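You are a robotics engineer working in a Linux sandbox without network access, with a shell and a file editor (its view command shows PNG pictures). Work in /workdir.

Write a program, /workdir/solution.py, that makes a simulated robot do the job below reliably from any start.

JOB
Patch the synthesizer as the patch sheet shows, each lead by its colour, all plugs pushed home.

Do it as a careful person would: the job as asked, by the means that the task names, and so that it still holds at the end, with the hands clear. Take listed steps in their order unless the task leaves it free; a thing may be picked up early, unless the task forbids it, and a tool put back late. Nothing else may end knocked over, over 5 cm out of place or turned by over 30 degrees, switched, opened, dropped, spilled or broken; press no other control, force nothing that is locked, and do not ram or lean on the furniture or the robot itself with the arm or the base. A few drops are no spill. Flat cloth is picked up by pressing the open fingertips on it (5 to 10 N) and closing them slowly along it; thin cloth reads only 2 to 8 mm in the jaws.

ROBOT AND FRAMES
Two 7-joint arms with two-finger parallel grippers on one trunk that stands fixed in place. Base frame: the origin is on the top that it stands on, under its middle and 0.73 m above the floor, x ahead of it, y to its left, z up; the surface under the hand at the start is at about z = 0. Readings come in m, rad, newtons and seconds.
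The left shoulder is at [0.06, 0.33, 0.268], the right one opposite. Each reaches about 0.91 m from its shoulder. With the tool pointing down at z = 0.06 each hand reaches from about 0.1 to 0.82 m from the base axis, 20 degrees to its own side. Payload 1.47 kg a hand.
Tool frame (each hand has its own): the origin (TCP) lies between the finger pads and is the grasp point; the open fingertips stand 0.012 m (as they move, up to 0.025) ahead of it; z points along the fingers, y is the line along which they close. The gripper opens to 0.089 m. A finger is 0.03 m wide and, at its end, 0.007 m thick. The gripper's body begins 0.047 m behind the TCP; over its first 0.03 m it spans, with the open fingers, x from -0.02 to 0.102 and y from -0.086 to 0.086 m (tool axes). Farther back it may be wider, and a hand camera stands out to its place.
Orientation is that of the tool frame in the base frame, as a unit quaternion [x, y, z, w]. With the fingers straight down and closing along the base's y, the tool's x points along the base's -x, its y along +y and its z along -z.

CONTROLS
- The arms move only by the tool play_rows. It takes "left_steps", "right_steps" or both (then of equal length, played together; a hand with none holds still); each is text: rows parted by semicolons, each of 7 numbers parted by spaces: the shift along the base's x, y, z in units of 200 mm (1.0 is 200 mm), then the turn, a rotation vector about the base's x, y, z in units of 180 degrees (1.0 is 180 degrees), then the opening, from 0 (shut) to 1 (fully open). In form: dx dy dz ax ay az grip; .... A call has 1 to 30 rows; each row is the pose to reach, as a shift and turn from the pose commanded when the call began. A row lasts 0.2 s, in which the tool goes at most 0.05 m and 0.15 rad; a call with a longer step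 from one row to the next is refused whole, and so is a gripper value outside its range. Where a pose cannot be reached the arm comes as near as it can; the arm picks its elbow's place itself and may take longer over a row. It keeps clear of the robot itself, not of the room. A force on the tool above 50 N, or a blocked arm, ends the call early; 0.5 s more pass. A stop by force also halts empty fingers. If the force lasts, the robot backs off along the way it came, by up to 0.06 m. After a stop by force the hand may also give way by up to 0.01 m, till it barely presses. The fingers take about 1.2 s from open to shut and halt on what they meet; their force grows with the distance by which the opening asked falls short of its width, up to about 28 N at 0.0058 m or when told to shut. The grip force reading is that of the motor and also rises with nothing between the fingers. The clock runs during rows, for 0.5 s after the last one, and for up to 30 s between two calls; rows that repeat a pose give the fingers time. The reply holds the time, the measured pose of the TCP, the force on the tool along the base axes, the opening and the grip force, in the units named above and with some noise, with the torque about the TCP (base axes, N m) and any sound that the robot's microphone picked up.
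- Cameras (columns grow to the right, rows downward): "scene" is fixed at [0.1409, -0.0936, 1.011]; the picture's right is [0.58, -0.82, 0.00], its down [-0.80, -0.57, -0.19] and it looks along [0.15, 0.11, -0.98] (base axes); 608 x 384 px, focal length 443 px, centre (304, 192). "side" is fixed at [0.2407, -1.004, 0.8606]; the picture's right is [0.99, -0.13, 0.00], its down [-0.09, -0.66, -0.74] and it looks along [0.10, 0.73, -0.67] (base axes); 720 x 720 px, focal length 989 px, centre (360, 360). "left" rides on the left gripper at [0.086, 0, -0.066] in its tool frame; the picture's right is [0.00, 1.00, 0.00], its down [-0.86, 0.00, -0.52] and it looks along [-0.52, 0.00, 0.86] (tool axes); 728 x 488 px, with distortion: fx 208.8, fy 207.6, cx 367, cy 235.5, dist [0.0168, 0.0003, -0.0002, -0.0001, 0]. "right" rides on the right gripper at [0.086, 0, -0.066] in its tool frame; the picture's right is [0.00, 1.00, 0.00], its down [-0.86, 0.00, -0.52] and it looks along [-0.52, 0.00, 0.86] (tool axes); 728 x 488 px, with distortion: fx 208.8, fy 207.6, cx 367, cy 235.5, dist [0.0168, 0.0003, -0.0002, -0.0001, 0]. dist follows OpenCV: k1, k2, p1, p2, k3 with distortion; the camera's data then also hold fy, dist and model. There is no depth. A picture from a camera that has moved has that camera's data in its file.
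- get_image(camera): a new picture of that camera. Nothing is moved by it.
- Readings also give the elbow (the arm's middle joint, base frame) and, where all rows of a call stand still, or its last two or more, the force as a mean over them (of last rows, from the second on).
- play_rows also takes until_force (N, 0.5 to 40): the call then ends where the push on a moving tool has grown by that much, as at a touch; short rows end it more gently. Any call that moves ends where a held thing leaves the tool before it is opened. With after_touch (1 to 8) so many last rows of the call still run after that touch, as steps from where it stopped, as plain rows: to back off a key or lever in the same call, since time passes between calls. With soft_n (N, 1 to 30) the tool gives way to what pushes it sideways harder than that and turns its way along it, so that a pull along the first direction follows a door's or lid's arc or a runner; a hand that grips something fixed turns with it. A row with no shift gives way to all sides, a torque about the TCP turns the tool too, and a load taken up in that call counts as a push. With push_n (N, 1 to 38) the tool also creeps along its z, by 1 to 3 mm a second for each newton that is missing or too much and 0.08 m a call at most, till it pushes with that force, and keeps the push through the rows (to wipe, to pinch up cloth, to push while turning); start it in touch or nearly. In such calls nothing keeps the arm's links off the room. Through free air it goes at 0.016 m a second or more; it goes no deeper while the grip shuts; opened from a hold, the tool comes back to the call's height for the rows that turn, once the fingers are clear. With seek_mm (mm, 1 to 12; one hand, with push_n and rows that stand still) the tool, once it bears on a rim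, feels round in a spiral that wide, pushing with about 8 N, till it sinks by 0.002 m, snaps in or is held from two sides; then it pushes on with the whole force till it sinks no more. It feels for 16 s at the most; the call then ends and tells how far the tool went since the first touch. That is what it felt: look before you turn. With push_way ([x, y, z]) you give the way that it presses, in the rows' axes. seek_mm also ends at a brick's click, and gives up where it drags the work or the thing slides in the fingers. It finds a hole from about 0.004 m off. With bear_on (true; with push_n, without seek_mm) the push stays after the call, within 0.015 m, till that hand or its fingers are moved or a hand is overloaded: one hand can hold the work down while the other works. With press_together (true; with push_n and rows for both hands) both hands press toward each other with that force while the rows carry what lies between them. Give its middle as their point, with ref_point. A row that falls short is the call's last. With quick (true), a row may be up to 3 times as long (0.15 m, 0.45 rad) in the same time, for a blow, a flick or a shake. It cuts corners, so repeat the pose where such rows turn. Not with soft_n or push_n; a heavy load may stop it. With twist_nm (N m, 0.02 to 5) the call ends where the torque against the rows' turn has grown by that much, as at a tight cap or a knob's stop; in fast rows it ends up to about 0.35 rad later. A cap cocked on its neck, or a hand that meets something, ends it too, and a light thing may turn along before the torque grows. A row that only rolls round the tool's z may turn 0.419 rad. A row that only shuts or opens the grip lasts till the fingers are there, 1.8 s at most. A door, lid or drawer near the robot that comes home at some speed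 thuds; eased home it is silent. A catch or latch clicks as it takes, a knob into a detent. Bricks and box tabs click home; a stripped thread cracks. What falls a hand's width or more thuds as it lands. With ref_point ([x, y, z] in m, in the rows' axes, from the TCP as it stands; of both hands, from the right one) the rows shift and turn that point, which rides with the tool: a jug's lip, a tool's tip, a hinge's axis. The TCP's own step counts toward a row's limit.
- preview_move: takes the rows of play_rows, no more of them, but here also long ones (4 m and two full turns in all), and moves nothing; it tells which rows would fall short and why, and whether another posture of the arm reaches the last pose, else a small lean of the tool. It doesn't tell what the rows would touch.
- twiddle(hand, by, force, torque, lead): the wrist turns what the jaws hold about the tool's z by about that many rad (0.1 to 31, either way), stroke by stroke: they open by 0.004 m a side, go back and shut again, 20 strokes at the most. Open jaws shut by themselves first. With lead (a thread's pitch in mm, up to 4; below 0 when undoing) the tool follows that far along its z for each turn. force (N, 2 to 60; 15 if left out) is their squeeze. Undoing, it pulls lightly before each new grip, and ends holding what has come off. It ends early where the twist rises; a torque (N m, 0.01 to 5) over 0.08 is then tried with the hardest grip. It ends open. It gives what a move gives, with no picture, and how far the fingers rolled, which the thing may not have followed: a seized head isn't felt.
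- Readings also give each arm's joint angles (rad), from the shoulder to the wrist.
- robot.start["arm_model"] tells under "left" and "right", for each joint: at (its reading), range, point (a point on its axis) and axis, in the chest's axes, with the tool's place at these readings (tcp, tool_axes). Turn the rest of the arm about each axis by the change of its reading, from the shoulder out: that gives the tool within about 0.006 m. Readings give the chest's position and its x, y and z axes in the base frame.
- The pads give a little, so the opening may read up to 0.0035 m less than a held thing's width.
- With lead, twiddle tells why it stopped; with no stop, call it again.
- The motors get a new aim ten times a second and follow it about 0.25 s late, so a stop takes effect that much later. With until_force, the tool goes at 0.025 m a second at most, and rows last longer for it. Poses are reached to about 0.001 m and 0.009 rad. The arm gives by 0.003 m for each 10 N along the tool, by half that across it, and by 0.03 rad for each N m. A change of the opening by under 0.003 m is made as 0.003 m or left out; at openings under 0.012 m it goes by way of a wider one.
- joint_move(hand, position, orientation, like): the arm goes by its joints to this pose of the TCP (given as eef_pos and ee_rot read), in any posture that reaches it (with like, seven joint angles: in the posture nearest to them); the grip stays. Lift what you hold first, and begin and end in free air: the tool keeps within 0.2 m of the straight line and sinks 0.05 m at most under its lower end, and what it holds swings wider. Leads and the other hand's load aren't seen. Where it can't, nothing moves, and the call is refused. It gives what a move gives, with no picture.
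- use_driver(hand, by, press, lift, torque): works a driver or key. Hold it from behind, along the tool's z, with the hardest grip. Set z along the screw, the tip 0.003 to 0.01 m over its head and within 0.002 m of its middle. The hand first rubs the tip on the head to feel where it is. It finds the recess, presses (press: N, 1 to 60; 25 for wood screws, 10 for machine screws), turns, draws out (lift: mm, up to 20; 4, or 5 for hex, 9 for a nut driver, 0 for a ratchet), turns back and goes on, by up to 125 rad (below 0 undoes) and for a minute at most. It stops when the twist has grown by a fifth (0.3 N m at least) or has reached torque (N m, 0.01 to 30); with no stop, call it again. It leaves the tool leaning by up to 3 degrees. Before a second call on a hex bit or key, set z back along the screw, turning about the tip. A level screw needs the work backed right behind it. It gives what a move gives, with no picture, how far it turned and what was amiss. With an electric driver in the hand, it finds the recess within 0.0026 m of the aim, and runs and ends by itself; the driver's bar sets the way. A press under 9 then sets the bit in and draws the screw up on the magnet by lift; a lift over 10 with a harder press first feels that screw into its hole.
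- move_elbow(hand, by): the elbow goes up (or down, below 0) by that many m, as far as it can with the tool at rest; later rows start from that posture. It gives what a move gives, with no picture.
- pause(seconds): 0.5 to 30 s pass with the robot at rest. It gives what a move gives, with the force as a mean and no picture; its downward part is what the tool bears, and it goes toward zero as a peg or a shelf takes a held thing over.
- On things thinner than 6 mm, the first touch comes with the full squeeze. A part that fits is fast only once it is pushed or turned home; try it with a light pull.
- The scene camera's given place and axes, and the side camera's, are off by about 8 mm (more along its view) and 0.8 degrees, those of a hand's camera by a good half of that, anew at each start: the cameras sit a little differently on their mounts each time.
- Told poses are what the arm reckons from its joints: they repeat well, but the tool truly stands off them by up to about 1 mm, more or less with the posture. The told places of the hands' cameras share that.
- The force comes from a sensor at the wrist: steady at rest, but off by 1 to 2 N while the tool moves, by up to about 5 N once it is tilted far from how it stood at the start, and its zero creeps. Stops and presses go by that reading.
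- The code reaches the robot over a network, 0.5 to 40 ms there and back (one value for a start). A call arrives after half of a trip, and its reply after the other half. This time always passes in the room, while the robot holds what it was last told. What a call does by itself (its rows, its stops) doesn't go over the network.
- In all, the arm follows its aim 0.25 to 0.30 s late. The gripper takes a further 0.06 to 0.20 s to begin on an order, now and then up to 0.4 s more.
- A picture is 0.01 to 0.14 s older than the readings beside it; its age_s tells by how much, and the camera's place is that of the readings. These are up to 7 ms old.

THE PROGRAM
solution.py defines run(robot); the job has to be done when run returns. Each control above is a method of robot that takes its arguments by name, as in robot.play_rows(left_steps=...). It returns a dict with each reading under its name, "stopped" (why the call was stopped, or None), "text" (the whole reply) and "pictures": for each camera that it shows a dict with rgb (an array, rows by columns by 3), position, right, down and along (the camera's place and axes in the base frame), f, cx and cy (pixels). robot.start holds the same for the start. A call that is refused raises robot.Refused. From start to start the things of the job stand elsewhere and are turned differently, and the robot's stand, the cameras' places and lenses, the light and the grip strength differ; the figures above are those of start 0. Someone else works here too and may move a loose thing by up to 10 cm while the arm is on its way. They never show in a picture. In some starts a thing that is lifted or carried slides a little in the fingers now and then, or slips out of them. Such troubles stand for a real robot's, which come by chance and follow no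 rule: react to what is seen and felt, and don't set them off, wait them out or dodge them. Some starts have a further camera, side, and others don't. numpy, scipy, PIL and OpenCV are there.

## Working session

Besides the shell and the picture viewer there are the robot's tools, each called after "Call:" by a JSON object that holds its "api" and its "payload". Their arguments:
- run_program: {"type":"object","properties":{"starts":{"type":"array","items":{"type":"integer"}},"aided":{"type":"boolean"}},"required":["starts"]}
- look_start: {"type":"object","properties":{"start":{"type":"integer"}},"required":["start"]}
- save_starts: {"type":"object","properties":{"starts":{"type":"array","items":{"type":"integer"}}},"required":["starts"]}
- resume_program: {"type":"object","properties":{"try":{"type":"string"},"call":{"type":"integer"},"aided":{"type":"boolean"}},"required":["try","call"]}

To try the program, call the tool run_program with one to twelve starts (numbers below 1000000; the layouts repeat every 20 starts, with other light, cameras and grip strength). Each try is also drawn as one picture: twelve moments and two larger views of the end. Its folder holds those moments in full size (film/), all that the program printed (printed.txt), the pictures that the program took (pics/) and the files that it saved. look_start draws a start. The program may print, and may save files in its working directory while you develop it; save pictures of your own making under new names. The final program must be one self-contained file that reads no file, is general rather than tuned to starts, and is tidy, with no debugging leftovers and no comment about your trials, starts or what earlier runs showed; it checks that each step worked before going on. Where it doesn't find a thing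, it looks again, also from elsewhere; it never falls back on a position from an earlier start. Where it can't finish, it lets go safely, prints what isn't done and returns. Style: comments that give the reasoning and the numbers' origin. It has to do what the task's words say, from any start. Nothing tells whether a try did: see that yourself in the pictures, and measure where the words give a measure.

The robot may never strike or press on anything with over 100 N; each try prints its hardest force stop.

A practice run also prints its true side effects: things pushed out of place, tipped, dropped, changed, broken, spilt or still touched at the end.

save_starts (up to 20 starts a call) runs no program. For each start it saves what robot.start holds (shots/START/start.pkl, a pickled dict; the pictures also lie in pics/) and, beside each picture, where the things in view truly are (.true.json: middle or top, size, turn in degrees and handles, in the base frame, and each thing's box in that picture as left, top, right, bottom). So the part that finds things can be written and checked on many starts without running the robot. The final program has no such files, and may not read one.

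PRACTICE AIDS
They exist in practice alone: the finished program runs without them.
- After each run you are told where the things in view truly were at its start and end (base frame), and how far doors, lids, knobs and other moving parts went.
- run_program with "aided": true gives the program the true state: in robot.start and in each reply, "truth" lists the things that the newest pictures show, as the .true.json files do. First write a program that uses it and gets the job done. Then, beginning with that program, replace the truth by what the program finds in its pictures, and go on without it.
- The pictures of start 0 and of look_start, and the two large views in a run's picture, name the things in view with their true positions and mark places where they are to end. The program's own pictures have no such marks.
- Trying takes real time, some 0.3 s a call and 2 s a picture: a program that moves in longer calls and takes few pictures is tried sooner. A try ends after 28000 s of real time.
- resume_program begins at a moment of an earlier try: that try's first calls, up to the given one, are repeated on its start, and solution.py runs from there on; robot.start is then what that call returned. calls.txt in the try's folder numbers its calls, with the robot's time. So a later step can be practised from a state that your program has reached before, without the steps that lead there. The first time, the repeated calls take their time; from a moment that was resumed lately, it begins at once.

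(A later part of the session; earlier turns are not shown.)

```bash
cd /workdir && sed -n 421,644p src/c_move.py
```

```text
                      like=joints.tolist())
        self.check()

    def travel(self, goal):
        """Take the hand up from where it is and over to a posture."""
        self.rise()
        path = self.way_to(goal)
        if path is None:
            self.other.park()
            path = self.way_to(goal, 100)
        if path is None:
            raise Trouble(f"the {self.name} arm has no clear way")
        self.follow(path)

    def choose_parking(self):
        """Where the wall is near, the parked arm has to keep its elbow in."""
        joints, cost = self.best_postures(self.arm.forward(self.PARKED)[0], self.PARKED[None])
        if np.isfinite(cost[0]):
            self.parked = joints[0]

    @property
    def is_parked(self):
        return np.abs(self.joints - self.parked).max() < 0.2

    def park(self):
        if self.is_parked:
            return
        self.rise()
        for _ in range(3):
            path = self.way_to(self.parked, 150)
            if path is not None:
                self.follow(path)
                return
            # There is more room higher up and toward the parking place.
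            way = unit(unit(self.arm.tool_at(self.parked).at - self.pose.at) + Z)
            self.glide(Pose(self.pose.at + 0.05 * way, self.pose.axes))
        raise Trouble(f"the {self.name} arm has no clear way back")

    def headroom(self, pose):
        """How far the hand has to go up from a pose to be over the cords."""
        return self.scene.ceiling - to_world(pose, self.outline)[:, 2].min()

    def way_up(self):
        """Poses up over the cords and the postures for them, if any. At the end of its reach the
        hand has to draw back toward its parking place as it rises."""
        start, by = self.pose, self.headroom(self.pose)
        back = unit((self.arm.tool_at(self.parked).at - start.at) * (1, 1, 0))
        straight = blend(start, raised(start, by))
        for drift in (0, 0.04, 0.08, 0.14):
            poses = [Pose(pose.at + drift * i / len(straight) * back, pose.axes)
                     for i, pose in enumerate(straight)]
            path, cost = self.route(poses, self.joints)
            if np.isfinite(cost):
                return poses, path
        return straight, None

    def rise(self):
        """Take the hand up over the cords. One that runs round a finger catches on the pad's
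        upper edge, so at a tug the hand steps aside, each time another way, and tries again."""
        start = self.pose
        for bearing in (0, 180, 90, 270, 45, 225, 135, 315):
            if self.headroom(self.pose) < 0.012:
                return
            poses, path = self.way_up()
            if path is not None and self.scene.cord_room(to_world(self.pose, self.outline)).min() > 0:
                self.follow(path)
                return
            if self.creep(poses, 3):
                return
            print(f"The {self.name} hand is held back on its way up.")
            step = 0.05 * turn(Z, bearing) @ unit(start.axes[:, 0] * (1, 1, 0) + 1e-6)
            self.slide(Pose(np.append((start.at + step)[:2], self.pose.at[2]), start.axes), touch=3)
        raise Trouble(f"the {self.name} hand cannot get free of a cord")

    def glide(self, goal, pivot=np.zeros(3)):
        """A straight move that is too long to leave the elbow to the robot."""
        path, cost = self.route(blend(self.pose, goal, pivot), self.joints)
        if not np.isfinite(cost):
            raise Trouble(f"the {self.name} arm has no room for a straight move")
        self.follow(path, 0.002)

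    def creep(self, poses, touch=TUG, back=3, step=0.01):
        """Go slowly through the poses, and tell whether that was done without a push or tug of
        touch (N). After one, the hand goes back along its way by so many poses."""
        path, cost = self.route(poses, self.joints)
        trail, before = [self.pose, *poses], self.read("wrist_force")
        for first in range(0, len(poses), 4):
            last = min(first + 4, len(poses))
            touched = self.slide(*poses[first:last], step=step, touch=touch)
            force = self.read("wrist_force")
            # A pull may also build up over several calls, each of which measures anew.
            touched |= (np.linalg.norm(force - before) > touch + 2
                        and np.linalg.norm(force) > np.linalg.norm(before))
            if touched or np.linalg.norm(self.pose.at - trail[last].at) > 0.012:
                near = min(range(first, last + 1),
                           key=lambda i: np.linalg.norm(trail[i].at - self.pose.at))
                if back:
                    self.creep(trail[:max(near, 1)][::-1][:back], 8, 0)
                return False
            # The robot has picked the elbow's place; swing it back to the planned one.
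            if np.isfinite(cost) and np.abs(self.joints - path[last - 1]).max() > 0.25:
                self.bend_to(path[last - 1, 2])
        return True

    def bend_to(self, bend):
        """Swing the elbow round, with the tool at rest."""
        path = self.arm.solve(self.pose, self.arm.bent(self.joints, np.linspace(self.joints[2], bend, 8)))
        if np.isfinite(self.costs(path, start=self.joints)).all():
            with contextlib.suppress(Refusal):  # the tool is in its place either way
                self.follow(path[1:], 0.003)

    def mind_wall(self, goals):
        """In rows the robot turns its joints as little as it can, wherever that takes the elbow.
        If it would be toward the wall, first swing the elbow to where it will stay clear."""
        bends = np.append(self.joints[2], Arm.BENDS)
        runs = [self.arm.solve(self.pose, self.arm.bent(self.joints, bends))]
        for pose in through([self.pose, *goals]):
            runs.append(self.arm.solve(pose, runs[-1], Arm.SEVEN))
        joints = np.concatenate(runs[1:])
        # At the end of a joint's range, the robot swings the elbow aside by up to 4 cm.
        room = self.wall_room(self.arm.forward(joints))
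        room -= 0.04 * (self.arm.slack(joints) < 0).any(axis=1, keepdims=True)
        room = np.nan_to_num(room.reshape(len(runs) - 1, len(bends), -1).min(axis=(0, 2)), nan=-1)
        if -1 < room[0] < 0.02:
            merits = np.minimum(room, 0.035) - 0.01 * np.abs(bends - bends[0])
            merits[np.isinf(self.costs(runs[0], start=self.joints))] = -np.inf
            if merits.argmax() > 0:
                self.bend_to(bends[merits.argmax()])

    def slide(self, *goals, step=0.01, touch=None):
        """Short straight moves. With touch (N) they end at that push, and tell whether they did."""
        if np.linalg.norm(goals[-1].at - self.pose.at) > 0.02:
            self.mind_wall(goals)
        now, rows = self.pose, [np.zeros(6)]
        for goal in goals:
            row = np.concatenate([goal.at - now.at, turn_between(now.axes, goal.axes)])
            shift, spin = np.linalg.norm((row - rows[-1]).reshape(2, 3), axis=1)
            count = min(int(max(shift / step, spin / 0.08)) + 1, 29 // len(goals))
            rows += list(np.linspace(rows[-1], row, count + 1)[1:])
        rows = np.array(rows[1:] + rows[-1:])  # the last row lets the arm settle
        self.play(rows / np.repeat([0.2, np.pi], 3), **({"until_force": touch} if touch else {}))
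        return self.check(touch)

    def feel_down(self, by, step=0.002, touch=3):
        """Go down until something is touched, and tell whether it was. As a stop takes 0.25 s to
        act, steps of 2 mm keep the push on something hard under 20 N."""
        count = int(by / (25 * step)) + 1
        return any(self.slide(raised(self.pose, -by / count), step=step, touch=touch)
                   for _ in range(count))

    def grip(self, opening):
        self.asked, self.held = opening, None
        self.play([np.zeros(6)] * 2)

    def close_on(self, plug, thin=False):
        """Grip a plug by its 15 mm barrel, or by its pin or sleeve, which are about 6 mm thin."""
        self.grip(0)
        if not (0.003 if thin else 0.012) < self.width < 0.018:
            raise Trouble(f"the {self.name} hand did not close on the plug")
        self.held, self.span = in_tool(self.pose, plug), self.width

    def press(self, force, rows, **options):
        """Push straight down; tells whether a plug was heard to snap home."""
        self.play([np.zeros(6)] * rows, push_n=force, push_way=[0, 0, -1], **options)
        return heard(self.job.reading, "snap")

    def play(self, rows, **options):
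        grip = min(self.asked / 0.089, 1.0)
        text = "; ".join(" ".join(f"{value:.5f}" for value in (*row, grip)) for row in rows)
        self.job.call("play_rows", **{f"{self.name}_steps": text}, **options)

    def check(self, touch=None):
        """Whether the last move ended at the touch asked for; any other stop is trouble."""
        stopped = self.job.reading["stopped"]
        if self.held is not None and self.width < self.span - 0.003:
            raise Trouble("the plug slipped out of the grip")
        if stopped and not (touch is True or touch and "as was asked" in stopped):
            raise Trouble(f"the {self.name} arm was stopped: {stopped}")
        return bool(stopped)

    def look(self):
        picture = self.job.robot.get_image(camera=self.name)["pictures"][self.name]
        return View(picture, self.camera, [(hand.pose, hand.width) for hand in (self, self.other)])

    def look_at(self, target, distance, dislike):
        """Take the empty hand where its camera sees the target, and take a picture.

        dislike gives a cost for each direction from the target to the camera.
        """
        self.rise()
        ways = np.array([turn(Z, bearing) @ turn(Y, -height) @ X for height in range(25, 90, 10)
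                         for bearing in range(0, 360, 15 if height < 60 else 30)])
        eyes = np.concatenate([target + ways * distance * more for more in (1, 1.2, 1.4)])
        eye_costs = np.tile(dislike(ways), 3) + np.repeat([0, 0.4, 0.8], len(ways))
        eye_costs += 5 * behind_case(self.scene.synth, target + 0.008 * Z, eyes)
        tilts = list(itertools.product(range(-30, 91, 30), (-30, -15, 0, 15), (-30, 0, 30)))
        turns = np.array([turn(Z, self.side * yaw) @ turn(Y, pitch) @ turn(X, roll) @ DOWN
                          for yaw, pitch, roll in tilts])
        # The camera's picture is clear of the fingers above its middle row.
        local = (target - eyes)[:, None, None] @ turns @ CAMERA.axes
        right, down = (local[..., 0, i] / np.maximum(local[..., 0, 2], 1e-3) for i in (0, 1))
        costs = (eye_costs[:, None] + 0.3 * right ** 2 + (down + 0.3) ** 2
                 + 0.2 * (1 + turns[:, 2, 2]))
        places = eyes[:, None] - turns @ CAMERA.at
        lowest = places[..., 2] + (turns[:, 2] @ gripper_points(self.opening).T).min(axis=1)
        cords = self.scene.cord_room(places + 0.025 * turns[..., 2])
        costs[(np.abs(right) > 1) | (down < -0.75) | (down > -0.08) | (lowest < 0.19)
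              | (cords < 0.015)] = np.inf
        order = np.argsort(costs, axis=None)[:np.isfinite(costs).sum()]
        for batch in np.array_split(order[:900], 6):
            i, j = np.unravel_index(batch, costs.shape)
            joints, awkward = self.best_postures(Pose(places[i, j], turns[j]))
            totals = costs[i, j] + awkward + 0.15 * np.abs(joints - self.joints).max(axis=1)
            for k in np.argsort(totals)[:12]:
                path = self.way_to(joints[k]) if np.isfinite(totals[k]) else None
                if path is not None:
                    self.follow(path)
                    return self.look()
        if not self.is_parked:
            self.park()
            return self.look_at(target, distance, dislike)
        raise Trouble(f"the {self.name} hand finds no place to look from")
```

```bash
cd /workdir && sed -n 1,450p src/d_job.py
```

```text
# -------------------------------------------------------------------------------- planning

# How to take a plug: the tool's pose and opening, the arm's posture, the plug in the tool, how
# far the pads reach down past its axis, and whether they take it by one of its thin ends.
Grip = namedtuple("Grip", "hand tool joints opening plug held depth thin cost")

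# Where the tail of a held plug's mate is, and how far from it the held one's may go.
Leash = namedtuple("Leash", "at length")

# Kinds of grip: the lean over the cord, the station along the plug, and the hand's turn.
# Leaning far, the fingers' corner takes the rear of the barrel and the plug can go straight in.
LEANING = [(lean, -0.010, 0) for lean in (40, 45, 50, 55, 60)]
STEEP = list(itertools.product((-25, -12, 0, 12, 25), [-0.004], (0, 180)))
BY_BARREL = LEANING + STEEP
# A plug that is hemmed in is first drawn out by its pin, or else by the sleeve on its cord.
BY_PIN = [(lean, 0.036, flip) for lean, _, flip in STEEP]
BY_SLEEVE = [(lean, -0.036, flip) for lean, _, flip in STEEP]

HOVER = 0.015  # the plug's tip over the panel when a carry ends


def in_tool(tool, plug):
    """A plug as the closing fingers set it: in the plane midway between them."""
    return Plug(to_frame(tool, plug.centre) * (1, 0, 1), unit(plug.axis @ tool.axes * (1, 0, 1)))


def in_world(tool, held):
    return Plug(to_world(tool, held.centre), tool.axes @ held.axis)


def compose(frame, pose):
    return Pose(to_world(frame, pose.at), frame.axes @ pose.axes)


def backed(tool, by):
    return Pose(tool.at - by * tool.axes[:, 2], tool.axes)


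def frame_of(plug):
    """A frame on a plug with x along it and y level."""
    level = np.cross(Z, plug.axis)
    y = unit(level) if np.linalg.norm(level) > 0.05 else Y
    x = unit(plug.axis - y * (plug.axis @ y))
    return Pose(plug.centre, np.column_stack([x, y, np.cross(x, y)]))


def find_grips(hand, plug, kinds):
    """The grips of these kinds that have room and that the arm can take."""
    scene, frame, thin = hand.scene, frame_of(plug), kinds in (BY_PIN, BY_SLEEVE)
    lying = plug.centre[2] - scene.ground(plug.centre[None])[0] < 0.011
    rolls = (0, -4, 4) if lying else (0, -10, 10, -25, 25, -45, 45)
    if abs(plug.axis[2]) > 0.7:
        rolls = range(-180, 180, 20)
    tools, costs, grips = [], [], []
    for (lean, station, flip), roll, skew in itertools.product(kinds, rolls, (0, -8, 8)):
        # A skewed hand swivels the plug into line as it closes.
        axes = frame.axes @ turn(Z, skew) @ turn(X, roll) @ turn(Y, 180 - lean) @ turn(Z, 180)
        # The plug's axis crosses the pads at this point, 12 mm above their lowest corner.
        x, slope = -0.0105 * np.clip(lean / 35, -1, 1), np.radians(abs(lean))
        cross = np.array([x, 0, 0.025 - (0.012 - (0.0155 - abs(x)) * np.sin(slope)) / np.cos(slope)])
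        tools.append(Pose(plug.centre + station * plug.axis - axes @ cross, axes @ turn(Z, flip)))
        costs.append(0.04 * abs(skew) + 0.01 * abs(roll)
                     + 0.02 * abs(lean - (54 if kinds is LEANING else 0)))
    tools = stack(tools)
    for narrowness, opening in enumerate((0.023, 0.014) if thin else (0.030, 0.023, 0.020)):
        tips = carry_points(tools, gripper_points(opening)[:16])
        lift = np.maximum((scene.ground(tips, 0.004) + 0.001 - tips[..., 2]).max(axis=1), 0)
        depths = 0.012 - lift * frame.axes[2, 2]
        poses = Pose(tools.at + lift[:, None] * Z, tools.axes)
        fit = np.flatnonzero((depths > (0.0015 if thin else 0.0042)) & (lift < 0.012))
        room = scene.hand_room(Pose(poses.at[fit], poses.axes[fit]), opening, plug)
        fit, room = fit[room > 0.003], room[room > 0.003]
        if not len(fit):
            continue
        joints, awkward = hand.best_postures(Pose(poses.at[fit], poses.axes[fit]), hand.other.parked[None])
        blind = behind_case(scene.synth, plug.centre + 0.008 * Z,
                            poses.at[fit] + poses.axes[fit] @ CAMERA.at)
        totals = (np.array(costs)[fit] + awkward + blind + 3 * shortfall(room, 0.009)
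                  + 4 * shortfall(depths[fit], 0.007) + 0.5 * narrowness ** 2)
        for tips in scene.failed_grips:
            off = np.linalg.norm(poses.at[fit] + 0.025 * poses.axes[fit, :, 2] - tips, axis=1)
            totals += 2 * (off < 0.015) + 1.5 * (off < 0.06)
        for i, posture, total in zip(fit, joints, totals):
            if np.isfinite(total):
                tool = Pose(poses.at[i], poses.axes[i])
                grips.append(Grip(hand, tool, posture, opening, plug, in_tool(tool, plug),
                                  depths[i], thin, total))
    return grips


def plan_approach(hand, tool, joints):
    """The postures that go over the cords and straight down toward a pose, or None.

    They end 3 cm above it at least, and with the hand still higher than a seated plug.
    """
    near = raised(tool, max(OVER_PLUGS - to_world(tool, hand.outline)[:, 2].min(), 0.03))
    first = blend(tool, near)
    ascent, cost = hand.route(first + blend(near, raised(near, hand.headroom(near))), joints)
    way = hand.way_to(ascent[-1], 30) if np.isfinite(cost) else None
    return None if way is None else np.concatenate([way, ascent[len(first) - 1:-1][::-1]])


def upright(held, place, yaw):
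    """The tool pose that stands a held plug upright with its tip at a place."""
    tilt = np.degrees(np.arctan2(held.axis[0], held.axis[2]))
    axes = turn(Z, yaw) @ DOWN @ turn(Y, -tilt)
    return Pose(place - axes @ (held.centre + TIP * held.axis), axes)


def pushing_pose(place, yaw):
    """The tool pose with the fingertips on the shoulder of a plug that is home at a place."""
    return Pose(place + (COLLAR - SHOULDER + 0.025) * Z, turn(Z, yaw) @ DOWN)


def low_way(scene, start, goal, held, but=None):
    """Poses that take a held plug from one tool pose to another, and the cost of their detour.

    The way is kept as low as there is room for, if need be by a bow toward the robot, as a high
    way would hoist the lead's other plug.
    """
    lifts, ways = np.arange(0, 0.24, 0.015), []
    straight = blend(start, goal, held.centre)
    heights = np.array([to_world(pose, held.centre)[2] for pose in straight])
    stems = np.concatenate([scene.plug_obstacles(but), scene.cord_stems()])
    for bow in (0, 0.03, 0.06):
        poses = [Pose(pose.at - bow * np.sin(np.pi * (i + 1) / len(straight)) * X, pose.axes)
                 for i, pose in enumerate(straight)]
        tools = stack([raised(pose, lift) for pose in poses for lift in lifts])
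        plug = carry_points(tools, plug_points(held))
        apart = np.linalg.norm(plug[:, ::3, None] - stems, axis=-1).min(axis=(1, 2), initial=np.inf)
        bent = gripper_distances(tools, 0.015, scene.cord_stems()).min(axis=1, initial=np.inf)
        room = np.min([scene.hand_room(tools, 0.015, but), scene.room(plug).min(axis=1) - 0.005,
                       apart - 0.01, bent + 0.005], axis=0).reshape(len(poses), -1)
        # Near its end the way needs no more room than the end itself has.
        needed = np.minimum(0.018, room[-1, 0] - 0.002 + 0.004 * np.arange(len(poses))[::-1])
        tight = room < needed[:, None]
        least = np.where(tight.any(axis=1), len(lifts) - tight[:, ::-1].argmax(axis=1), 0) * 0.015
        wanted = heights + np.maximum(least, np.append(least[1:], 0))
        # Go up once and down once.
        wanted = np.minimum(np.maximum.accumulate(wanted), np.maximum.accumulate(wanted[::-1])[::-1])
        marks = [start, raised(start, max(wanted[0] - heights[0], 0.025)),
                 *(raised(pose, max(lift, 0.025 - 0.008 * i))
                   if i < 4 else raised(pose, lift)
                   for i, (pose, lift) in enumerate(zip(poses, wanted - heights))), goal]
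        ways.append((through(marks), 20 * (wanted.max() - heights[-1]) + 8 * bow))
    return min(ways, key=lambda way: way[1])


def high_way(scene, start, goal, held, leash):
    """The like, but straight up, over the loops as far as the lead's length allows, and down."""
    tail, marks = held.centre + TAIL * held.axis, []
    outline = np.concatenate([gripper_points(0.015), plug_points(held)])
    for pose in (start, *blend(start, goal, tail)):
        away, lowest = to_world(pose, tail) - leash.at, to_world(pose, outline)[:, 2].min()
        spare = np.sqrt(max(leash.length ** 2 - away[0] ** 2 - away[1] ** 2, 0)) - away[2]
        marks.append(raised(pose, np.clip(spare, OVER_CORDS - lowest, scene.ceiling - lowest)))
    return through([start, *marks, goal]), 0


def plan_carry(hand, start, joints, held, jack, leash=None, but=None):
    """The best way from a tool pose to the hover over a jack: its cost, its poses and the hand's
    yaw at its end. It is the high way if a leash is given, and else the low one."""
    scene, place, yaws = hand.scene, hand.scene.jack(jack), np.arange(-180, 180, 10)
    tools = stack([upright(held, place + (COLLAR - TIP) * Z, yaw) for yaw in yaws])
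    room = scene.hand_room(tools, 0.027, but)
    bent = shortfall(gripper_distances(tools, 0.027, scene.cord_stems()), 0.02).sum(axis=1)
    over_panel = scene.ground(carry_points(tools, CAMERA.at[None]))[:, 0] > BOARD_Z
    postures, costs = hand.best_postures(tools, hand.other.parked[None])
    costs += (3 * shortfall(room, 0.01) + 0.1 * bent + 0.5 * over_panel
              + 0.3 * np.nan_to_num(np.abs(postures[:, 6] - joints[6])))
    costs[room < 0.003] = np.inf
    plans = [(np.inf, None, None)]
    for i in np.argsort(costs)[:14]:
        if costs[i] < plans[-1][0] and len(plans) < 3:
            goal = upright(held, place + HOVER * Z, yaws[i])
            poses, cost = (high_way(scene, start, goal, held, leash) if leash else
                           low_way(scene, start, goal, held, but))
            leaving = [] if leash else blend(goal, raised(goal, hand.headroom(goal)))
            cost += costs[i] + hand.route(poses + leaving, joints)[1]
            if cost < plans[-1][0]:
                plans.append((cost, poses, yaws[i]))
    return plans[-1]


def along_plug(held):
    """In the holder's frame, its pose with the fingers along the barrel, 13 mm short of the collar."""
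    axes = np.column_stack([np.cross(Y, held.axis), Y, held.axis])
    return Pose(held.centre + (0.0055 - 0.025) * held.axis, axes)


def vice_poses(held):
    """In the holder's frame, the other hand's poses on the pin, 8 mm clear of the collar.

    It closes at right angles to the holder, so its pads set the plug in just that plane in which
    it can slide between the holder's.
    """
    return [Pose(held.centre + 0.042 * held.axis - 0.014 * z,
                 np.column_stack([held.axis, np.cross(z, held.axis), z])) for z in (Y, -Y)]


def plan_meetings(holder, leash):
    """The holder's pose, the other hand's posture some way short of a vice pose, and which that is.

    The plug and the other hand form a V over the cords. The best meeting comes first.
    """
    scene, held, along = holder.scene, holder.held, along_plug(holder.held)
    tools, vices, choices, costs = [], [], [], []
    for choice, vice in enumerate(vice_poses(held)):
        down, across = unit(held.axis + vice.axes[:, 2]), unit(held.axis - vice.axes[:, 2])
        own = np.column_stack([across, np.cross(down, across), down])
        points = np.concatenate([holder.outline, to_world(vice, gripper_points(0.04))]) - held.centre
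        for bearing, tilt, lean in itertools.product(range(50, 131, 20), (-15, 0, 15), range(-40, 41, 20)):
            axes = turn(Z, holder.side * bearing) @ turn(Y, tilt) @ turn(X, lean) @ DOWN @ own.T
            if axes[2, 2] > -0.25:
                continue
            for x, y in itertools.product((0.29, 0.36), (-0.08, 0, 0.08)):
                place = np.array([x, scene.synth.at[1] + y, 0])
                tail = place + TAIL * axes @ held.axis - leash.at
                spare = np.sqrt(max(leash.length ** 2 - tail[0] ** 2 - tail[1] ** 2, 0)) - tail[2]
                drop = -(points @ axes[2]).min()
                place[2] = np.clip(spare, OVER_CORDS + drop, scene.ceiling + drop)
                sunk = scene.ceiling + drop - place[2]
                tools.append(Pose(place - axes @ held.centre, axes))
                vices.append(backed(compose(tools[-1], vice), max(0.08, 0.02 + 1.7 * sunk)))
                choices.append(choice)
                costs.append(4 * np.linalg.norm(place - leash.at) + 40 * sunk)
    before, awkward = holder.best_postures(stack(tools))
    costs = costs + awkward + 0.3 * np.nan_to_num(np.abs(before - holder.joints).max(axis=1))
    fit = np.argsort(costs)[:min(200, np.isfinite(costs).sum())]
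    if not len(fit):
        return []
    after, later = holder.best_postures(stack([compose(tools[i], along) for i in fit]))
    helping, also = holder.other.best_postures(stack([vices[i] for i in fit]), before[fit])
    totals = costs[fit] + later + also + np.nan_to_num(np.abs(after - before[fit]).max(axis=1)) ** 2 / 4
    return [(tools[fit[k]], helping[k], choices[fit[k]])
            for k in np.argsort(totals)[:30] if np.isfinite(totals[k])]


# --------------------------------------------------------------------------------- the job

class Job:
    def __init__(self, robot):
        self.robot, self.reading, self.scene = robot, robot.start, Scene()
        self.left, self.right = self.hands = Hand(self, "left"), Hand(self, "right")
        self.left.other, self.right.other = self.right, self.left
        self.patch = {}
        self.leash = LEASH      # shortened whenever the lead in hand tugs
        self.proud = []         # the jacks whose plugs were seen not to be home
        self.felt_home = set()  # those of them that a second push has found or brought home
        self.doubtful = False   # whether a plug that was put in may have come out again
        self.last_seen = {}     # colour: where to look first for its loose plugs

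    def call(self, control, **arguments):
        try:
            self.reading = getattr(self.robot, control)(**arguments)
        except self.robot.Refused as refusal:
            raise Refusal(f"the robot refused a move: {refusal}") from None
        if heard(self.reading, "pop"):  # the sound of a plug being pulled from its seat
            self.doubtful = True
            self.felt_home.clear()
        if "leant on" in self.reading["text"]:
            print("An arm has touched something.")

    def hand_for(self, point):
        return self.left if point[1] > 0 else self.right

    def free_jacks(self):
        return [jack for jack in JACKS if jack not in self.scene.seated]

    def pose_hand(self, hand, at, axes):
        joints, cost = hand.best_postures(stack([Pose(np.asarray(at), axes)]))
        if not np.isfinite(cost[0]):
            raise Trouble(f"the {hand.name} hand cannot get there")
        hand.travel(joints[0])

    # ---- finding things

    def find_synth(self):
        """Find the panel, from where the hands are or else from other places."""
        views = [hand.look() for hand in self.hands]
        for hand in self.hands:
            hand.grip(0.03)
        spots = iter(itertools.product((0.36, 0.28, 0.46), (0.12, -0.12, 0.25, -0.25)))
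        while True:
            score, synth = max((find_panel(view, list(JACKS)) for view in views), key=lambda e: e[0])
            if score > 0.66:
                break
            spot = next(spots, None)
            if spot is None:
                raise Trouble("the synthesizer is nowhere to be seen")
            hand = self.hand_for(spot)
            self.pose_hand(hand, (*spot, 0.27), turn(Z, 20 * hand.side) @ DOWN)
            views = [hand.look()]
        self.scene.synth = synth
        self.place_wall()

    def place_wall(self):
        self.scene.doorpost = self.scene.synth.at + DOORPOST
        for hand in self.hands:
            hand.choose_parking()

    def calibrate(self):
        """Fit both cameras' mounts, from views of the panel with the hand turned and tilted."""
        sightings = []
        middle = to_world(self.scene.synth, (-0.035, 0, PANEL_Z))
        for hand in self.hands:
            hand.other.park()
            for yaw, pitch, roll in ((0, 0, 0), (60, -10, 0), (20, -30, 0), (-20, 10, -20)):
                axes = turn(Z, hand.side * yaw) @ turn(Y, pitch) @ turn(X, hand.side * roll) @ DOWN
                eye = middle - 0.23 * axes @ CAMERA.axes @ unit(np.array([0, -0.35, 1]))
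                try:
                    self.pose_hand(hand, eye - axes @ CAMERA.at, axes)
                except Trouble:
                    continue
                view = hand.look()
                self.follow_synth(view, 0.012)
                sightings.append((view, find_rings(view, self.scene.synth, JACKS, 0.014)))
        self.scene.synth, miss = fit_panel(sightings, self.scene.synth,
                                           [hand.camera for hand in self.hands])
        for hand in self.hands:
            views = [view for view, rings in sightings if view.camera is hand.camera and len(rings) > 7]
            if len(views) < 2 or miss > 0.5:
                raise Trouble("the cameras could not be calibrated")
            balance_white(views[0], self.scene.synth)
        self.place_wall()

    def follow_synth(self, view, reach=0.006):
        """Check the synthesizer's place in a view, and follow it if it has been moved.

        Gives True if it is found, False if it is missed, and None if the view cannot tell.
        """
        scene, synth, free = self.scene, self.scene.synth, self.free_jacks()
        slants = {jack: angle_between(view.at - scene.jack(jack), Z) for jack in free}
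        jacks = [jack for jack in free if view.shows(scene.jack(jack)) and slants[jack] < 60]
        rings = find_rings(view, synth, jacks, reach)
        if len(rings) > max(len(jacks) / 3, 1):
            # From a low angle, a small error in height would pass for a shift.
            rings = {jack: pixel for jack, pixel in rings.items() if slants[jack] < 50}
        elif len(jacks) < 3:
            return None
        else:
            # The jacks repeat every 5 cm, so only a view of nearly all tells a new place.
            synth = find_panel(view, free)[1]
            seen, rings = len(rings), find_rings(view, synth, free, 0.008)
            if len(rings) < max(len(free) - 2, seen + 2, 3):
                return None if seen else False
        if len(rings) > 2:
            synth, spots = fit_panel([(view, rings)], synth)[0], [JACKS[jack] for jack in rings]
            # The arm's told pose is itself off by a millimetre.
            if np.linalg.norm(to_world(synth, spots) - to_world(scene.synth, spots), axis=1).mean() > 0.002:
                scene.synth = synth
        return True

    def refind_synth(self):
        """Look down on the panel from several places, until its jacks are made out."""
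        for bearing, height in ((180, 80), (-120, 65), (120, 65), (180, 55), (-60, 70), (60, 70)):
            way = turn(Z, bearing) @ turn(Y, -height) @ X
            hand = self.left if 0 < bearing < 180 else self.right
            hand.other.park()
            view = hand.look_at(self.scene.synth.at + PANEL_Z * Z, 0.36,
                                lambda ways: angle_between(ways, way) / 10)
            if self.follow_synth(view):
                return
        raise Trouble("the synthesizer's jacks cannot be made out")

    def find_patch(self):
        """Read the sheet, from in front of it and, if that fails, from other places."""
        for x, y, z, pitch in ((0.13, 0, 0.38, -28), (0.08, 0.1, 0.38, -33), (0.08, -0.1, 0.38, -33),
                               (0.15, 0, 0.42, -20), (0.02, 0, 0.36, -38)):
            at = to_world(self.scene.synth, (x, y, z))
            hand = self.left if y > 0 else self.right
            try:
                hand.other.park()
                self.pose_hand(hand, at, self.scene.synth.axes @ turn(Y, pitch) @ DOWN)
                self.scene.sheet, self.patch = read_sheet(hand.look(), self.scene.synth)
                return
            except Trouble as trouble:
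                print(f"Reading the sheet: {trouble}.")
        raise Trouble("the patch sheet could not be read")

    def may_be_loose(self, points):
        """Where a loose plug can be: not in the case, the sheet or a jack."""
        scene = self.scene
        free = (scene.room(points) > 0.003) & (points[:, 2] < 0.15)
        # The sheet's coloured marks would pass for plugs, were places close before it allowed.
        free &= ((scene.room(points + 0.02 * X) > 0) | (points[:, 0] < scene.synth.at[0] + 0.1)
                 | (points[:, 2] < 0.025))
        for jack in scene.seated:
            free &= segment_distance(points, scene.jack(jack), scene.jack(jack) + 0.04 * Z) > 0.013
        return free

    def look_round(self, hand, target, count=2):
        """Views of a place from well apart, from the open side of it."""
        outward = unit((target - self.scene.synth.at) * (1, 1, 0) + 0.4 * Z)
        views = []
        for _ in range(count):
            def dislike(ways):
                return angle_between(ways, outward) / 40 + sum(
                    4 * shortfall(angle_between(ways, view.at - target), 40) for view in views)
            views.append(hand.look_at(target, 0.27, dislike))
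        return views

    def survey(self):
        """Note where each lead's plugs lie."""
        for hand in self.hands:
            views = self.look_round(hand, to_world(self.scene.synth, (-0.09, hand.side * 0.26, 0.016)))
            for colour in self.patch:
                plugs = find_plugs(views, colour, self.scene.synth, self.may_be_loose)
                if len(plugs) > len(self.scene.loose.get(colour, ())):
                    self.scene.loose[colour] = plugs[:2]
                    self.last_seen[colour] = plugs[0].centre
            hand.park()

    def find_loose(self, colour):
        """Look for a lead's loose plugs where they last were, then all round the synthesizer."""
        scene = self.scene
        spots = [to_world(scene.synth, spot) for spot in
                 ((-0.05, 0.25, 0.016), (-0.05, -0.25, 0.016), (-0.16, 0, 0.016), (0, 0, 0.075),
                  (0.14, 0.15, 0.016), (0.14, -0.15, 0.016))]
        if colour in self.last_seen:
            first = self.last_seen[colour]
            spots = [first] + sorted(spots, key=lambda spot: np.linalg.norm(spot - first))
        for spot in spots:
            hand = self.hand_for(spot)
            try:
                hand.other.park()
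                views = self.look_round(hand, spot, 3)
            except Trouble as trouble:
                print(f"Looking for the {colour} lead: {trouble}.")
                continue
            for other in self.patch:
                missing = 2 - list(scene.seated.values()).count(other)
                near = [plug for plug in scene.loose.get(other, ())
                        if np.linalg.norm(plug.centre - spot) < 0.2]
                if missing and (near or other == colour):
                    plugs = find_plugs(views, other, scene.synth, self.may_be_loose)[:missing]
                    scene.loose[other] = [self.settled(plug) for plug in plugs]
                    if plugs:
                        self.last_seen[other] = plugs[0].centre
            if scene.loose.get(colour):
                return scene.loose[colour]
        raise Trouble(f"no loose {colour} plug is to be seen")

    def settled(self, plug):
        """A plug that is seen lying flat, within the error of seeing, is taken to do so."""
        height = self.scene.ground(plug.centre[None])[0] + BARREL_RADIUS
        if abs(plug.centre[2] - height) < 0.002 and abs(plug.axis[2]) < 0.07:
            return Plug(np.append(plug.centre[:2], height), unit(plug.axis * (1, 1, 0)))
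        return plug
```

```bash
cd /workdir && sed -n 451,901p src/d_job.py
```

```text
    # ---- handling a plug

    def grips_on(self, plugs, kinds):
        """Both hands' grips on these plugs, best first; a hand rather keeps to its own side."""
        grips = [grip._replace(cost=grip.cost + 1.5 * (hand is not self.hand_for(plug.centre)))
                 for hand in self.hands for plug in plugs for grip in find_grips(hand, plug, kinds)]
        return sorted(grips, key=lambda grip: grip.cost)

    def choose_grip(self, plugs):
        """The best grip on one of these plugs, and the way to it."""
        grips = []
        for kinds, extra, enough in ((BY_BARREL, 0, 5), (BY_PIN, 4, 6), (BY_SLEEVE, 5, np.inf)):
            grips += [grip._replace(cost=grip.cost + extra) for grip in self.grips_on(plugs, kinds)]
            grips.sort(key=lambda grip: grip.cost)
            tried = []
            while grips and grips[0].cost < enough and len(tried) < 60:
                grip = grips.pop(0)
                # Where one grip has no way to it, those with much the same posture have none.
                if not any(np.abs(grip.joints - joints).max() < 0.15 for joints in tried):
                    path = plan_approach(*grip[:3])
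                    if path is not None:
                        return grip, path
                    tried.append(grip.joints)
        raise Trouble("a plug lies where no grip has room")

    def choose_direct(self, plugs, jacks):
        """The best grip, way to it and jack for taking a plug straight to a jack, or None."""
        scene, kinds, options = self.scene, {}, []
        for grip in self.grips_on(plugs, LEANING):
            # Of the many like grips, try a few that differ in the wrist's turn or in their lean.
            found = kinds.setdefault((grip.hand, id(grip.plug)), set())
            kind = (grip.joints[6] > 0, round(grip.held.axis[0], 1))
            path = None if kind in found or len(found) == 3 else plan_approach(*grip[:3])
            if path is None:
                continue
            found.add(kind)
            outlying = np.linalg.norm(grip.plug.centre - scene.synth.at)
            for jack in jacks:
                # The lead's other plug should be left in the open, not dragged to the case.
                drag = max(np.linalg.norm(other.centre - scene.jack(jack)) * (other is not grip.plug)
                           for other in plugs)
                options.append((grip.cost + 30 * max(drag - 0.3, 0) + 60 * outlying, grip, path, jack))
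        least, best = np.inf, None
        for cost, grip, path, jack in sorted(options, key=lambda option: option[0]):
            if cost + 2 < least:  # hardly any carry costs less than 2
                cost += plan_carry(*grip[:3], grip.held, jack, but=grip.plug)[0]
                if cost < least:
                    least, best = cost, (grip, path, jack)
        return best

    def take(self, grip, path, colour):
        """Come down over a plug, make sure of it from close by, and close on it."""
        hand, scene, plug, tool = grip.hand, self.scene, grip.plug, grip.tool
        if abs(hand.width - grip.opening) > 0.002:
            hand.grip(grip.opening)
        scene.failed_grips.append(to_world(tool, 0.025 * Z))  # struck off once it has served
        hand.follow(path, 0.005)
        if not hand.creep(blend(hand.pose, raised(tool, 0.03)), touch=4, step=0.004):
            raise Trouble("something is in the hand's way")
        seen, matches = fit_plug([hand.look()], colour, scene.synth, plug)
        if matches[0, 0] > 0.35 and (matches[0, 1] < 0.42 or angle_between(seen.axis, plug.axis) > 15
                                     or np.linalg.norm(seen.centre - plug.centre) > 0.007):
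            scene.failed_grips.pop()
            raise Trouble(f"the {colour} plug is not where it was")
        # Feel for the ground, which the fingertips are to clear by a millimetre.
        if hand.slide(raised(tool, 0.02), step=0.002, touch=3) or hand.feel_down(0.0235):
            hand.slide(raised(hand.pose, 0.0008))
        if hand.pose.at[2] - tool.at[2] > max(grip.depth - 0.0015, 0.0015):
            raise Trouble("something lies under the fingers")
        free = hand.read("wrist_force")
        hand.close_on(plug, grip.thin)
        push = (hand.read("wrist_force") - free) * (1, 1, 0)
        if np.linalg.norm(push) > 2.5:  # the fingers have wedged the plug against something
            hand.slide(Pose(hand.pose.at + 0.004 * unit(push), hand.pose.axes), step=0.001, touch=4)
        scene.loose[colour] = [other for other in scene.loose[colour] if other is not grip.plug]

    def draw_out(self, hand, colour):
        """Lay the held plug down near by, where it has room all round."""
        scene, start, leash = self.scene, hand.pose, self.leash_of(colour)
        plug = in_world(start, hand.held)
        if scene.ground(plug.centre[None])[0] > BOARD_Z:
            self.let_go(hand, colour)
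            return
        shifts = np.array([length * turn(Z, bearing) @ X for length in (0.05, 0.08, 0.11)
                           for bearing in range(0, 360, 15)])
        points = (plug_points(plug) + shifts[:, None]) * (1, 1, 0)
        apart = np.linalg.norm(points[:, :, None] - scene.plug_obstacles() * (1, 1, 0), axis=-1)
        room = box_distance(to_frame(scene.synth, points), CASE).min(axis=1)
        stretch = np.linalg.norm(plug.centre + shifts - leash.at, axis=1) - (leash.length - 0.03)
        costs = (3 * shortfall(room, 0.06) + 3 * shortfall(apart.min(axis=(1, 2), initial=1), 0.04)
                 + 5 * np.linalg.norm(shifts, axis=1) + 30 * np.maximum(stretch, 0)
                 + (np.ptp(scene.ground(points), axis=1) > 0))
        least, best = np.inf, None
        for i in np.argsort(costs):
            end = Pose(start.at + shifts[i] + 0.022 * Z, start.axes)
            poses = through([start, raised(start, 0.022), end])
            if costs[i] < least and scene.hand_room(stack(poses), hand.opening).min() > 0.002:
                ascent = blend(end, raised(end, hand.headroom(end)))
                cost = costs[i] + hand.route(poses + ascent, hand.joints)[1] / 2
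                if cost < least:
                    least, best = cost, poses
        if best:
            self.carry(hand, best)
        self.last_seen[colour] = in_world(hand.pose, hand.held).centre * (1, 1, 0) + plug.centre[2] * Z
        hand.feel_down(0.035)
        hand.grip(0.02)
        hand.rise()

    def leash_of(self, colour):
        """The leash on a held plug, from its mate in a jack or lying loose."""
        scene = self.scene
        ends = [scene.jack(jack) + (COLLAR - TAIL) * Z for jack, own in scene.seated.items() if own == colour]
        ends += [plug.centre for plug in scene.loose[colour]]
        return Leash(ends[0] if ends else self.last_seen[colour], self.leash)

    def carry(self, hand, poses, back=3):
        """Take the held plug through the poses, and tell whether it got there without a tug."""
        if hand.creep(poses, back=back):
            return True
        print("A cord has tugged at the hand.")
        self.leash -= 0.035
        if self.leash < LEASH - 0.15:
            raise Trouble("the cord is caught")
        return False

    def carry_to_any(self, hand, colour, goals):
        """Take the held plug the high way to the first goal that can be reached; gives its index."""
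        for i, goal in enumerate(goals):
            poses = high_way(self.scene, hand.pose, goal, hand.held, self.leash_of(colour))[0]
            if np.isfinite(hand.route(poses, hand.joints)[1]):
                return i if self.carry(hand, poses) else None
        raise Trouble(f"the {hand.name} arm finds no way for the plug")

    def regrip(self, hand, colour):
        """While the other hand holds the pin like a vice, swing the fingers in line with the plug."""
        vice = hand.other
        vice.grip(0.04)
        for skip in range(0, 24, 4):
            meetings = plan_meetings(hand, self.leash_of(colour))[skip:]
            i = self.carry_to_any(hand, colour, [meeting[0] for meeting in meetings])
            if i is None:
                continue
            _, waiting, choice = meetings[i]
            on_pin = compose(hand.pose, vice_poses(hand.held)[choice])
            closing, cost = vice.route(blend(vice.arm.tool_at(waiting), on_pin), waiting)
            swing = blend(hand.pose, compose(hand.pose, along_plug(hand.held)), hand.held.centre)
            if np.isfinite(cost) and np.isfinite(hand.route(swing, hand.joints, closing[-1:])[1]):
                path = vice.way_to(waiting, 60)
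                if path is not None:
                    break
        else:
            raise Trouble("the hands find no place to meet")
        vice.follow(path)
        vice.glide(backed(on_pin, 0.03))
        if vice.slide(on_pin, step=0.005, touch=6):
            raise Trouble("something is in the other hand's way")
        vice.close_on(in_world(hand.pose, hand.held), thin=True)
        plug = in_world(vice.pose, vice.held)
        along, pivot = compose(hand.pose, along_plug(in_tool(hand.pose, plug))), hand.held.centre
        hand.grip(0.026)
        hand.glide(along, pivot)
        hand.slide(along)
        hand.close_on(plug)
        vice.grip(0.03)
        vice.glide(backed(vice.pose, 0.07))
        vice.park()

    def bring(self, hand, colour, jack, low):
        """Carry the held plug to the hover over a jack; gives the hand's yaw there."""
        scene = self.scene
        for _ in range(6):
            leash, synth = None if low else self.leash_of(colour), scene.synth
            _, poses, yaw = plan_carry(hand, hand.pose, hand.joints, hand.held, jack, leash)
            if poses is None and not low:
                break
            # A loop that has caught on the low way comes off if all of that way is retraced.
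            if poses is not None and self.carry(hand, poses, len(poses) if low else 3):
                if self.follow_synth(hand.look()) is False:
                    raise Trouble("the synthesizer is not where it was")
                if np.linalg.norm(scene.jack(jack) - to_world(synth, JACKS[jack])) < 0.008:
                    return yaw
            low = False
        raise Trouble("the arm cannot carry the plug to its jack")

    def find_hole(self, hand, jack, yaw):
        """Feel for a jack with the plug's tip, and tell whether it went in.

        The plug may have tilted between the pads, which the hand's camera cannot see, so the tip
        is tried mostly along that line. It only taps, as rubbing would tilt the plug further.
        """
        place, axes = self.scene.jack(jack), turn(Z, yaw)
        taps = itertools.product(np.linspace(-0.012, 0.012, 11), (0, 0.002, -0.002), [0.004])
        for tap in sorted(taps, key=lambda tap: np.hypot(tap[0], 2.5 * tap[1]))[:21]:
            hand.slide(upright(hand.held, place + axes @ tap, yaw), step=0.004, touch=4)
            # With 8 N, the jack's chamfer draws in a tip that is up to 1.5 mm off.
            hand.feel_down(0.0135, step=0.0006, touch=8)
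            depth = place[2] + TIP - in_world(hand.pose, hand.held).centre[2]
            if depth > 0.0055:  # beside a jack's ring, the tip sinks by 3 mm
                if abs(tap[0]) > 0.003:
                    # With its tip held, the plug turns upright as the hand goes back over it.
                    hand.slide(Pose(hand.pose.at - tap[0] * axes[:, 0], hand.pose.axes),
                               step=0.001, touch=5)
                return True
            hand.slide(raised(hand.pose, 0.004 + max(depth, 0)))
        return False

    def insert(self, hand, colour, jack, low):
        """Put the held plug into a jack. If the tip misses it, the plug is set anew in the grip."""
        yaw = self.bring(hand, colour, jack, low)
        if not self.find_hole(hand, jack, yaw):
            print(f"The {colour} plug did not find its jack.")
            self.regrip(hand, colour)
            yaw = self.bring(hand, colour, jack, low=False)
            if not self.find_hole(hand, jack, yaw):
                raise Trouble(f"the {colour} plug does not find its jack")
        # A light push takes the pin 19 mm down to the jack's spring, and a firm one past it.
        for force in (9, 22):
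            snapped = hand.press(force, 5, seek_mm=2.5)
            hand.check(touch=True)
            if snapped:
                break
            off = in_world(hand.pose, hand.held).centre - self.scene.jack(jack)
            # The plug may sit up to 8 mm lower in the fingers than it is reckoned to.
            if off[2] > TIP - 0.009 or np.linalg.norm(off[:2]) > 0.005:
                hand.hop(raised(hand.pose, 0.005), hand.joints)
                raise Trouble(f"the {colour} plug does not go in")
        self.scene.seated[jack] = colour
        hand.grip(0.026)
        if not snapped:
            self.push_home(hand, jack, yaw)
        self.leave(hand, colour)

    def push_home(self, hand, jack, yaw):
        """Push a standing plug by its shoulder, with the fingers half closed on either side.
        Tells whether it was heard to snap or felt to be home."""
        home = pushing_pose(self.scene.jack(jack), yaw)
        for force in (30, 38):
            hand.glide(raised(home, 0.022), 0.025 * Z)
            hand.slide(raised(home, 0.022))
            hand.grip(0.0105)
            snapped = hand.press(force, 20, soft_n=3)
            proud = hand.pose.at[2] - home.at[2]
            hand.grip(0.026)
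            if snapped or abs(proud) < 0.003:
                return True
        self.doubtful = True
        return False

    def leave(self, hand, colour):
        """Take the fingers off a seated plug and up, without pulling at a cord.

        A cord that runs round a finger catches on the pad's upper edge, so the hand first steps
        away from the side on which the cord passes.
        """
        hand.hop(raised(hand.pose, 0.008), hand.joints)
        hand.grip(0.036)
        view, start = hand.look(), hand.pose
        fingers = [(0.0155, side * (0.023 + 0.2 * max(-0.01 - z, 0)), z)
                   for side in (-1, 1) for z in np.arange(-0.06, 0.012, 0.001)]
        in_front = view.lookup(view.mask(colour), to_world(start, fingers)).max() > 0.5
        away = unit(start.axes[:, 0] * (1, 1, 0)) * (-1 if in_front else 1)
        hand.slide(Pose(start.at + 0.035 * away + 0.012 * Z, start.axes), touch=3)
        hand.rise()

    def lay_down(self, hand, colour):
        """Put the held plug on the board beside the case, as near level as the grip allows."""
        scene, held = self.scene, hand.held
        tilt = np.degrees(np.arctan2(held.axis[0], held.axis[2]))
        lean = np.clip(np.copysign(90, tilt) - tilt, -50, 50)
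        other_end = self.leash_of(colour).at
        tools, costs = [], []
        for x, y, yaw in itertools.product((-0.1, -0.04), (-0.28, -0.23, 0.23, 0.28), range(0, 360, 30)):
            spot, axes = to_world(scene.synth, (x, y, BOARD_Z)), turn(Z, yaw) @ DOWN @ turn(Y, lean)
            low = ((hand.outline - held.centre) @ axes[2]).min()
            tools.append(Pose(spot + (0.02 - low) * Z - axes @ held.centre, axes))
            away = spot - other_end
            costs.append(40 * max(np.linalg.norm(away) - 0.28, 0)
                         + angle_between(axes @ held.axis, away) / 60)
        costs += hand.best_postures(stack(tools))[1]
        costs += 10 * shortfall(scene.hand_room(stack(tools), 0.03), 0.025)
        goals = [tools[i] for i in np.argsort(costs)[:min(12, np.isfinite(costs).sum())]]
        while self.carry_to_any(hand, colour, goals) is None:
            goals = goals[1:]

    def let_go(self, hand, colour):
        """After trouble: set down what is in the fingers, and take the hand up."""
        if hand.held is not None and hand.width > 0.003:
            hand.span = hand.width
            try:
                self.leash = LEASH - 0.05
                self.lay_down(hand, colour)
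            except Trouble as trouble:
                print(f"Laying the {colour} plug down: {trouble}.")
            hand.span = 0
            with contextlib.suppress(Trouble):  # whatever stops it, the plug is as low as it goes
                hand.feel_down(hand.pose.at[2])
        if hand.held is not None:
            self.last_seen[colour] = in_world(hand.pose, hand.held).centre * (1, 1, 0) + 0.016 * Z
        if hand.asked < 0.02:
            hand.grip(0.028)
        hand.rise()

    def plug_in(self, colour):
        """Put one of a lead's loose plugs into one of its empty jacks."""
        jacks = [jack for jack in self.patch[colour] if jack not in self.scene.seated]
        self.leash = LEASH
        self.refind_synth()
        plugs = self.find_loose(colour)
        for plug, jack in itertools.product(plugs, jacks):
            miss = segment_distance(self.scene.jack(jack), *plug_points(plug, COLLAR, TIP)[[0, -1]])
            if miss < 0.004 and angle_between(plug.axis, -Z) < 10:
                # It stands in its jack already; the inspection will tell whether it is home.
                self.scene.seated[jack], self.doubtful = colour, True
                self.scene.loose[colour] = [other for other in plugs if other is not plug]
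                return
        for hand in self.hands:
            hand.park()
        direct = self.choose_direct(plugs, jacks) if len(jacks) == 2 else None
        grip, path = direct[:2] if direct else self.choose_grip(plugs)
        self.take(grip, path, colour)
        if direct:
            self.insert(grip.hand, colour, direct[2], low=True)
        elif grip.thin:
            self.draw_out(grip.hand, colour)
        else:
            self.regrip(grip.hand, colour)
            jack = min(jacks, key=lambda jack: np.linalg.norm(self.scene.jack(jack) - grip.plug.centre))
            self.insert(grip.hand, colour, jack, low=False)
        self.scene.failed_grips.pop()

    def inspect(self):
        """Look at the plugs that were put in. Those that are gone are struck off; those that
        stand proud are given as a list of their jacks."""
        scene, views = self.scene, []
        self.refind_synth()
        middle = to_world(scene.synth, (-0.035, 0, HOME_Z))
        for hand in self.hands:
            hand.other.park()
            for bearing in (160, 110):
                way = turn(Z, hand.side * bearing) @ turn(Y, -40) @ X
                views.append(hand.look_at(middle + 0.04 * hand.side * Y, 0.3,
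                                          lambda ways: angle_between(ways, way) / 20))
        self.doubtful, self.proud = False, []
        for jack, colour in list(scene.seated.items()):
            home = Plug(scene.jack(jack) + COLLAR * Z, -Z)
            plug, matches = fit_plug(views, colour, scene.synth, home)
            off = plug.centre - home.centre
            plain = matches[matches[:, 0] > 0.35, 1]
            if len(plain) and (np.median(plain) < 0.5 or np.linalg.norm(off[:2]) > 0.004
                               or angle_between(plug.axis, -Z) > 12):
                print(f"The {colour} plug is no longer in its jack.")
                del scene.seated[jack]
                self.last_seen[colour] = home.centre
            # A plug stands 10 mm higher before it snaps home. Its dark lower end makes it look
            # 2 mm too high, and its own cord behind it may add as much again.
            elif off[2] > 0.007 and jack not in self.felt_home:
                self.proud.append(jack)

    def finish_push(self, jack):
        """Come down over a plug that stands proud, and push it home."""
        scene, colour = self.scene, self.scene.seated[jack]
        yaws = np.arange(-180, 180, 15)
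        tools = stack([pushing_pose(scene.jack(jack), yaw) for yaw in yaws])
        hand = self.hand_for(scene.jack(jack))
        hand.other.park()
        hand.park()
        joints, costs = hand.best_postures(tools)
        costs += 5 * shortfall(scene.hand_room(tools, 0.036), 0.01)
        for i in np.argsort(costs)[:min(6, np.isfinite(costs).sum())]:
            path = plan_approach(hand, Pose(tools.at[i], tools.axes[i]), joints[i])
            if path is not None:
                hand.grip(0.036)
                hand.follow(path)
                if self.push_home(hand, jack, yaws[i]):
                    self.felt_home.add(jack)
                self.leave(hand, colour)
                return
        raise Trouble("the hand has no room over its jack")

    def missing(self, colour):
        return [jack for jack in self.patch[colour] if jack not in self.scene.seated]

    def attempt(self, step, *arguments, colour=None):
        """Do a step. After trouble, leave the hands empty and raised, and tell what it was."""
        try:
            step(*arguments)
            return None
        except Trouble as trouble:
            print(f"Trouble: {trouble}.")
            for hand in sorted(self.hands, key=lambda hand: hand.held is not None):
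                try:
                    self.let_go(hand, colour)
                except Trouble as further:
                    print(f"Letting go: {further}.")
            return str(trouble)

    def persist(self, step):
        """Try a step up to three times, and tell whether it worked."""
        return any(self.attempt(step) is None for _ in range(3))

    def remoteness(self, colour):
        """How long a low way a lead's first plug needs; the back row counts as 0.1 m farther."""
        plug = self.last_seen.get(colour, self.scene.synth.at)
        return min(np.linalg.norm(self.scene.jack(jack) - plug) + 0.1 * (jack[0] == "OUT")
                   for jack in self.patch[colour])

    def patch_lead(self, colour):
        """Work at a lead until both plugs are in, or until one trouble has come four times."""
        troubles = []
        while self.missing(colour) and len(troubles) < 10:
            trouble = self.attempt(self.plug_in, colour, colour=colour)
            troubles.append(trouble)
            if self.doubtful:
                self.persist(self.inspect)
            if trouble and troubles.count(trouble) == 4:
                return

    def patch_all(self):
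        # The leads with the longest way go first, while no cords cross it.
        colours = sorted(self.patch, key=self.remoteness, reverse=True)
        for _ in range(4):
            for colour in colours:
                self.patch_lead(colour)
            for jack in self.proud:
                self.attempt(self.finish_push, jack)
            self.doubtful = not self.persist(self.inspect)
            if not self.left_undone():
                return

    def left_undone(self):
        if not self.patch:
            return ["no lead is patched"]
        name = "{} jack {}".format
        return ([f"no {colour} plug is in the {name(row, column + 1)}"
                 for colour in self.patch for row, column in self.missing(colour)]
                + [f"the plug in the {name(row, column + 1)} is not home" for row, column in self.proud]
                + ["the plugs could not be checked"] * self.doubtful)

    def do(self):
        if all(self.persist(step) for step in (self.find_synth, self.calibrate, self.find_patch)):
            self.attempt(self.survey)  # each plug is looked for again before it is taken
            self.patch_all()
        for hand in self.hands:
            self.attempt(hand.park)


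def run(robot):
    job = Job(robot)
    job.do()
    undone = job.left_undone()
    print("Not done: " + "; ".join(undone) + "." if undone else "All four leads are patched.")
```

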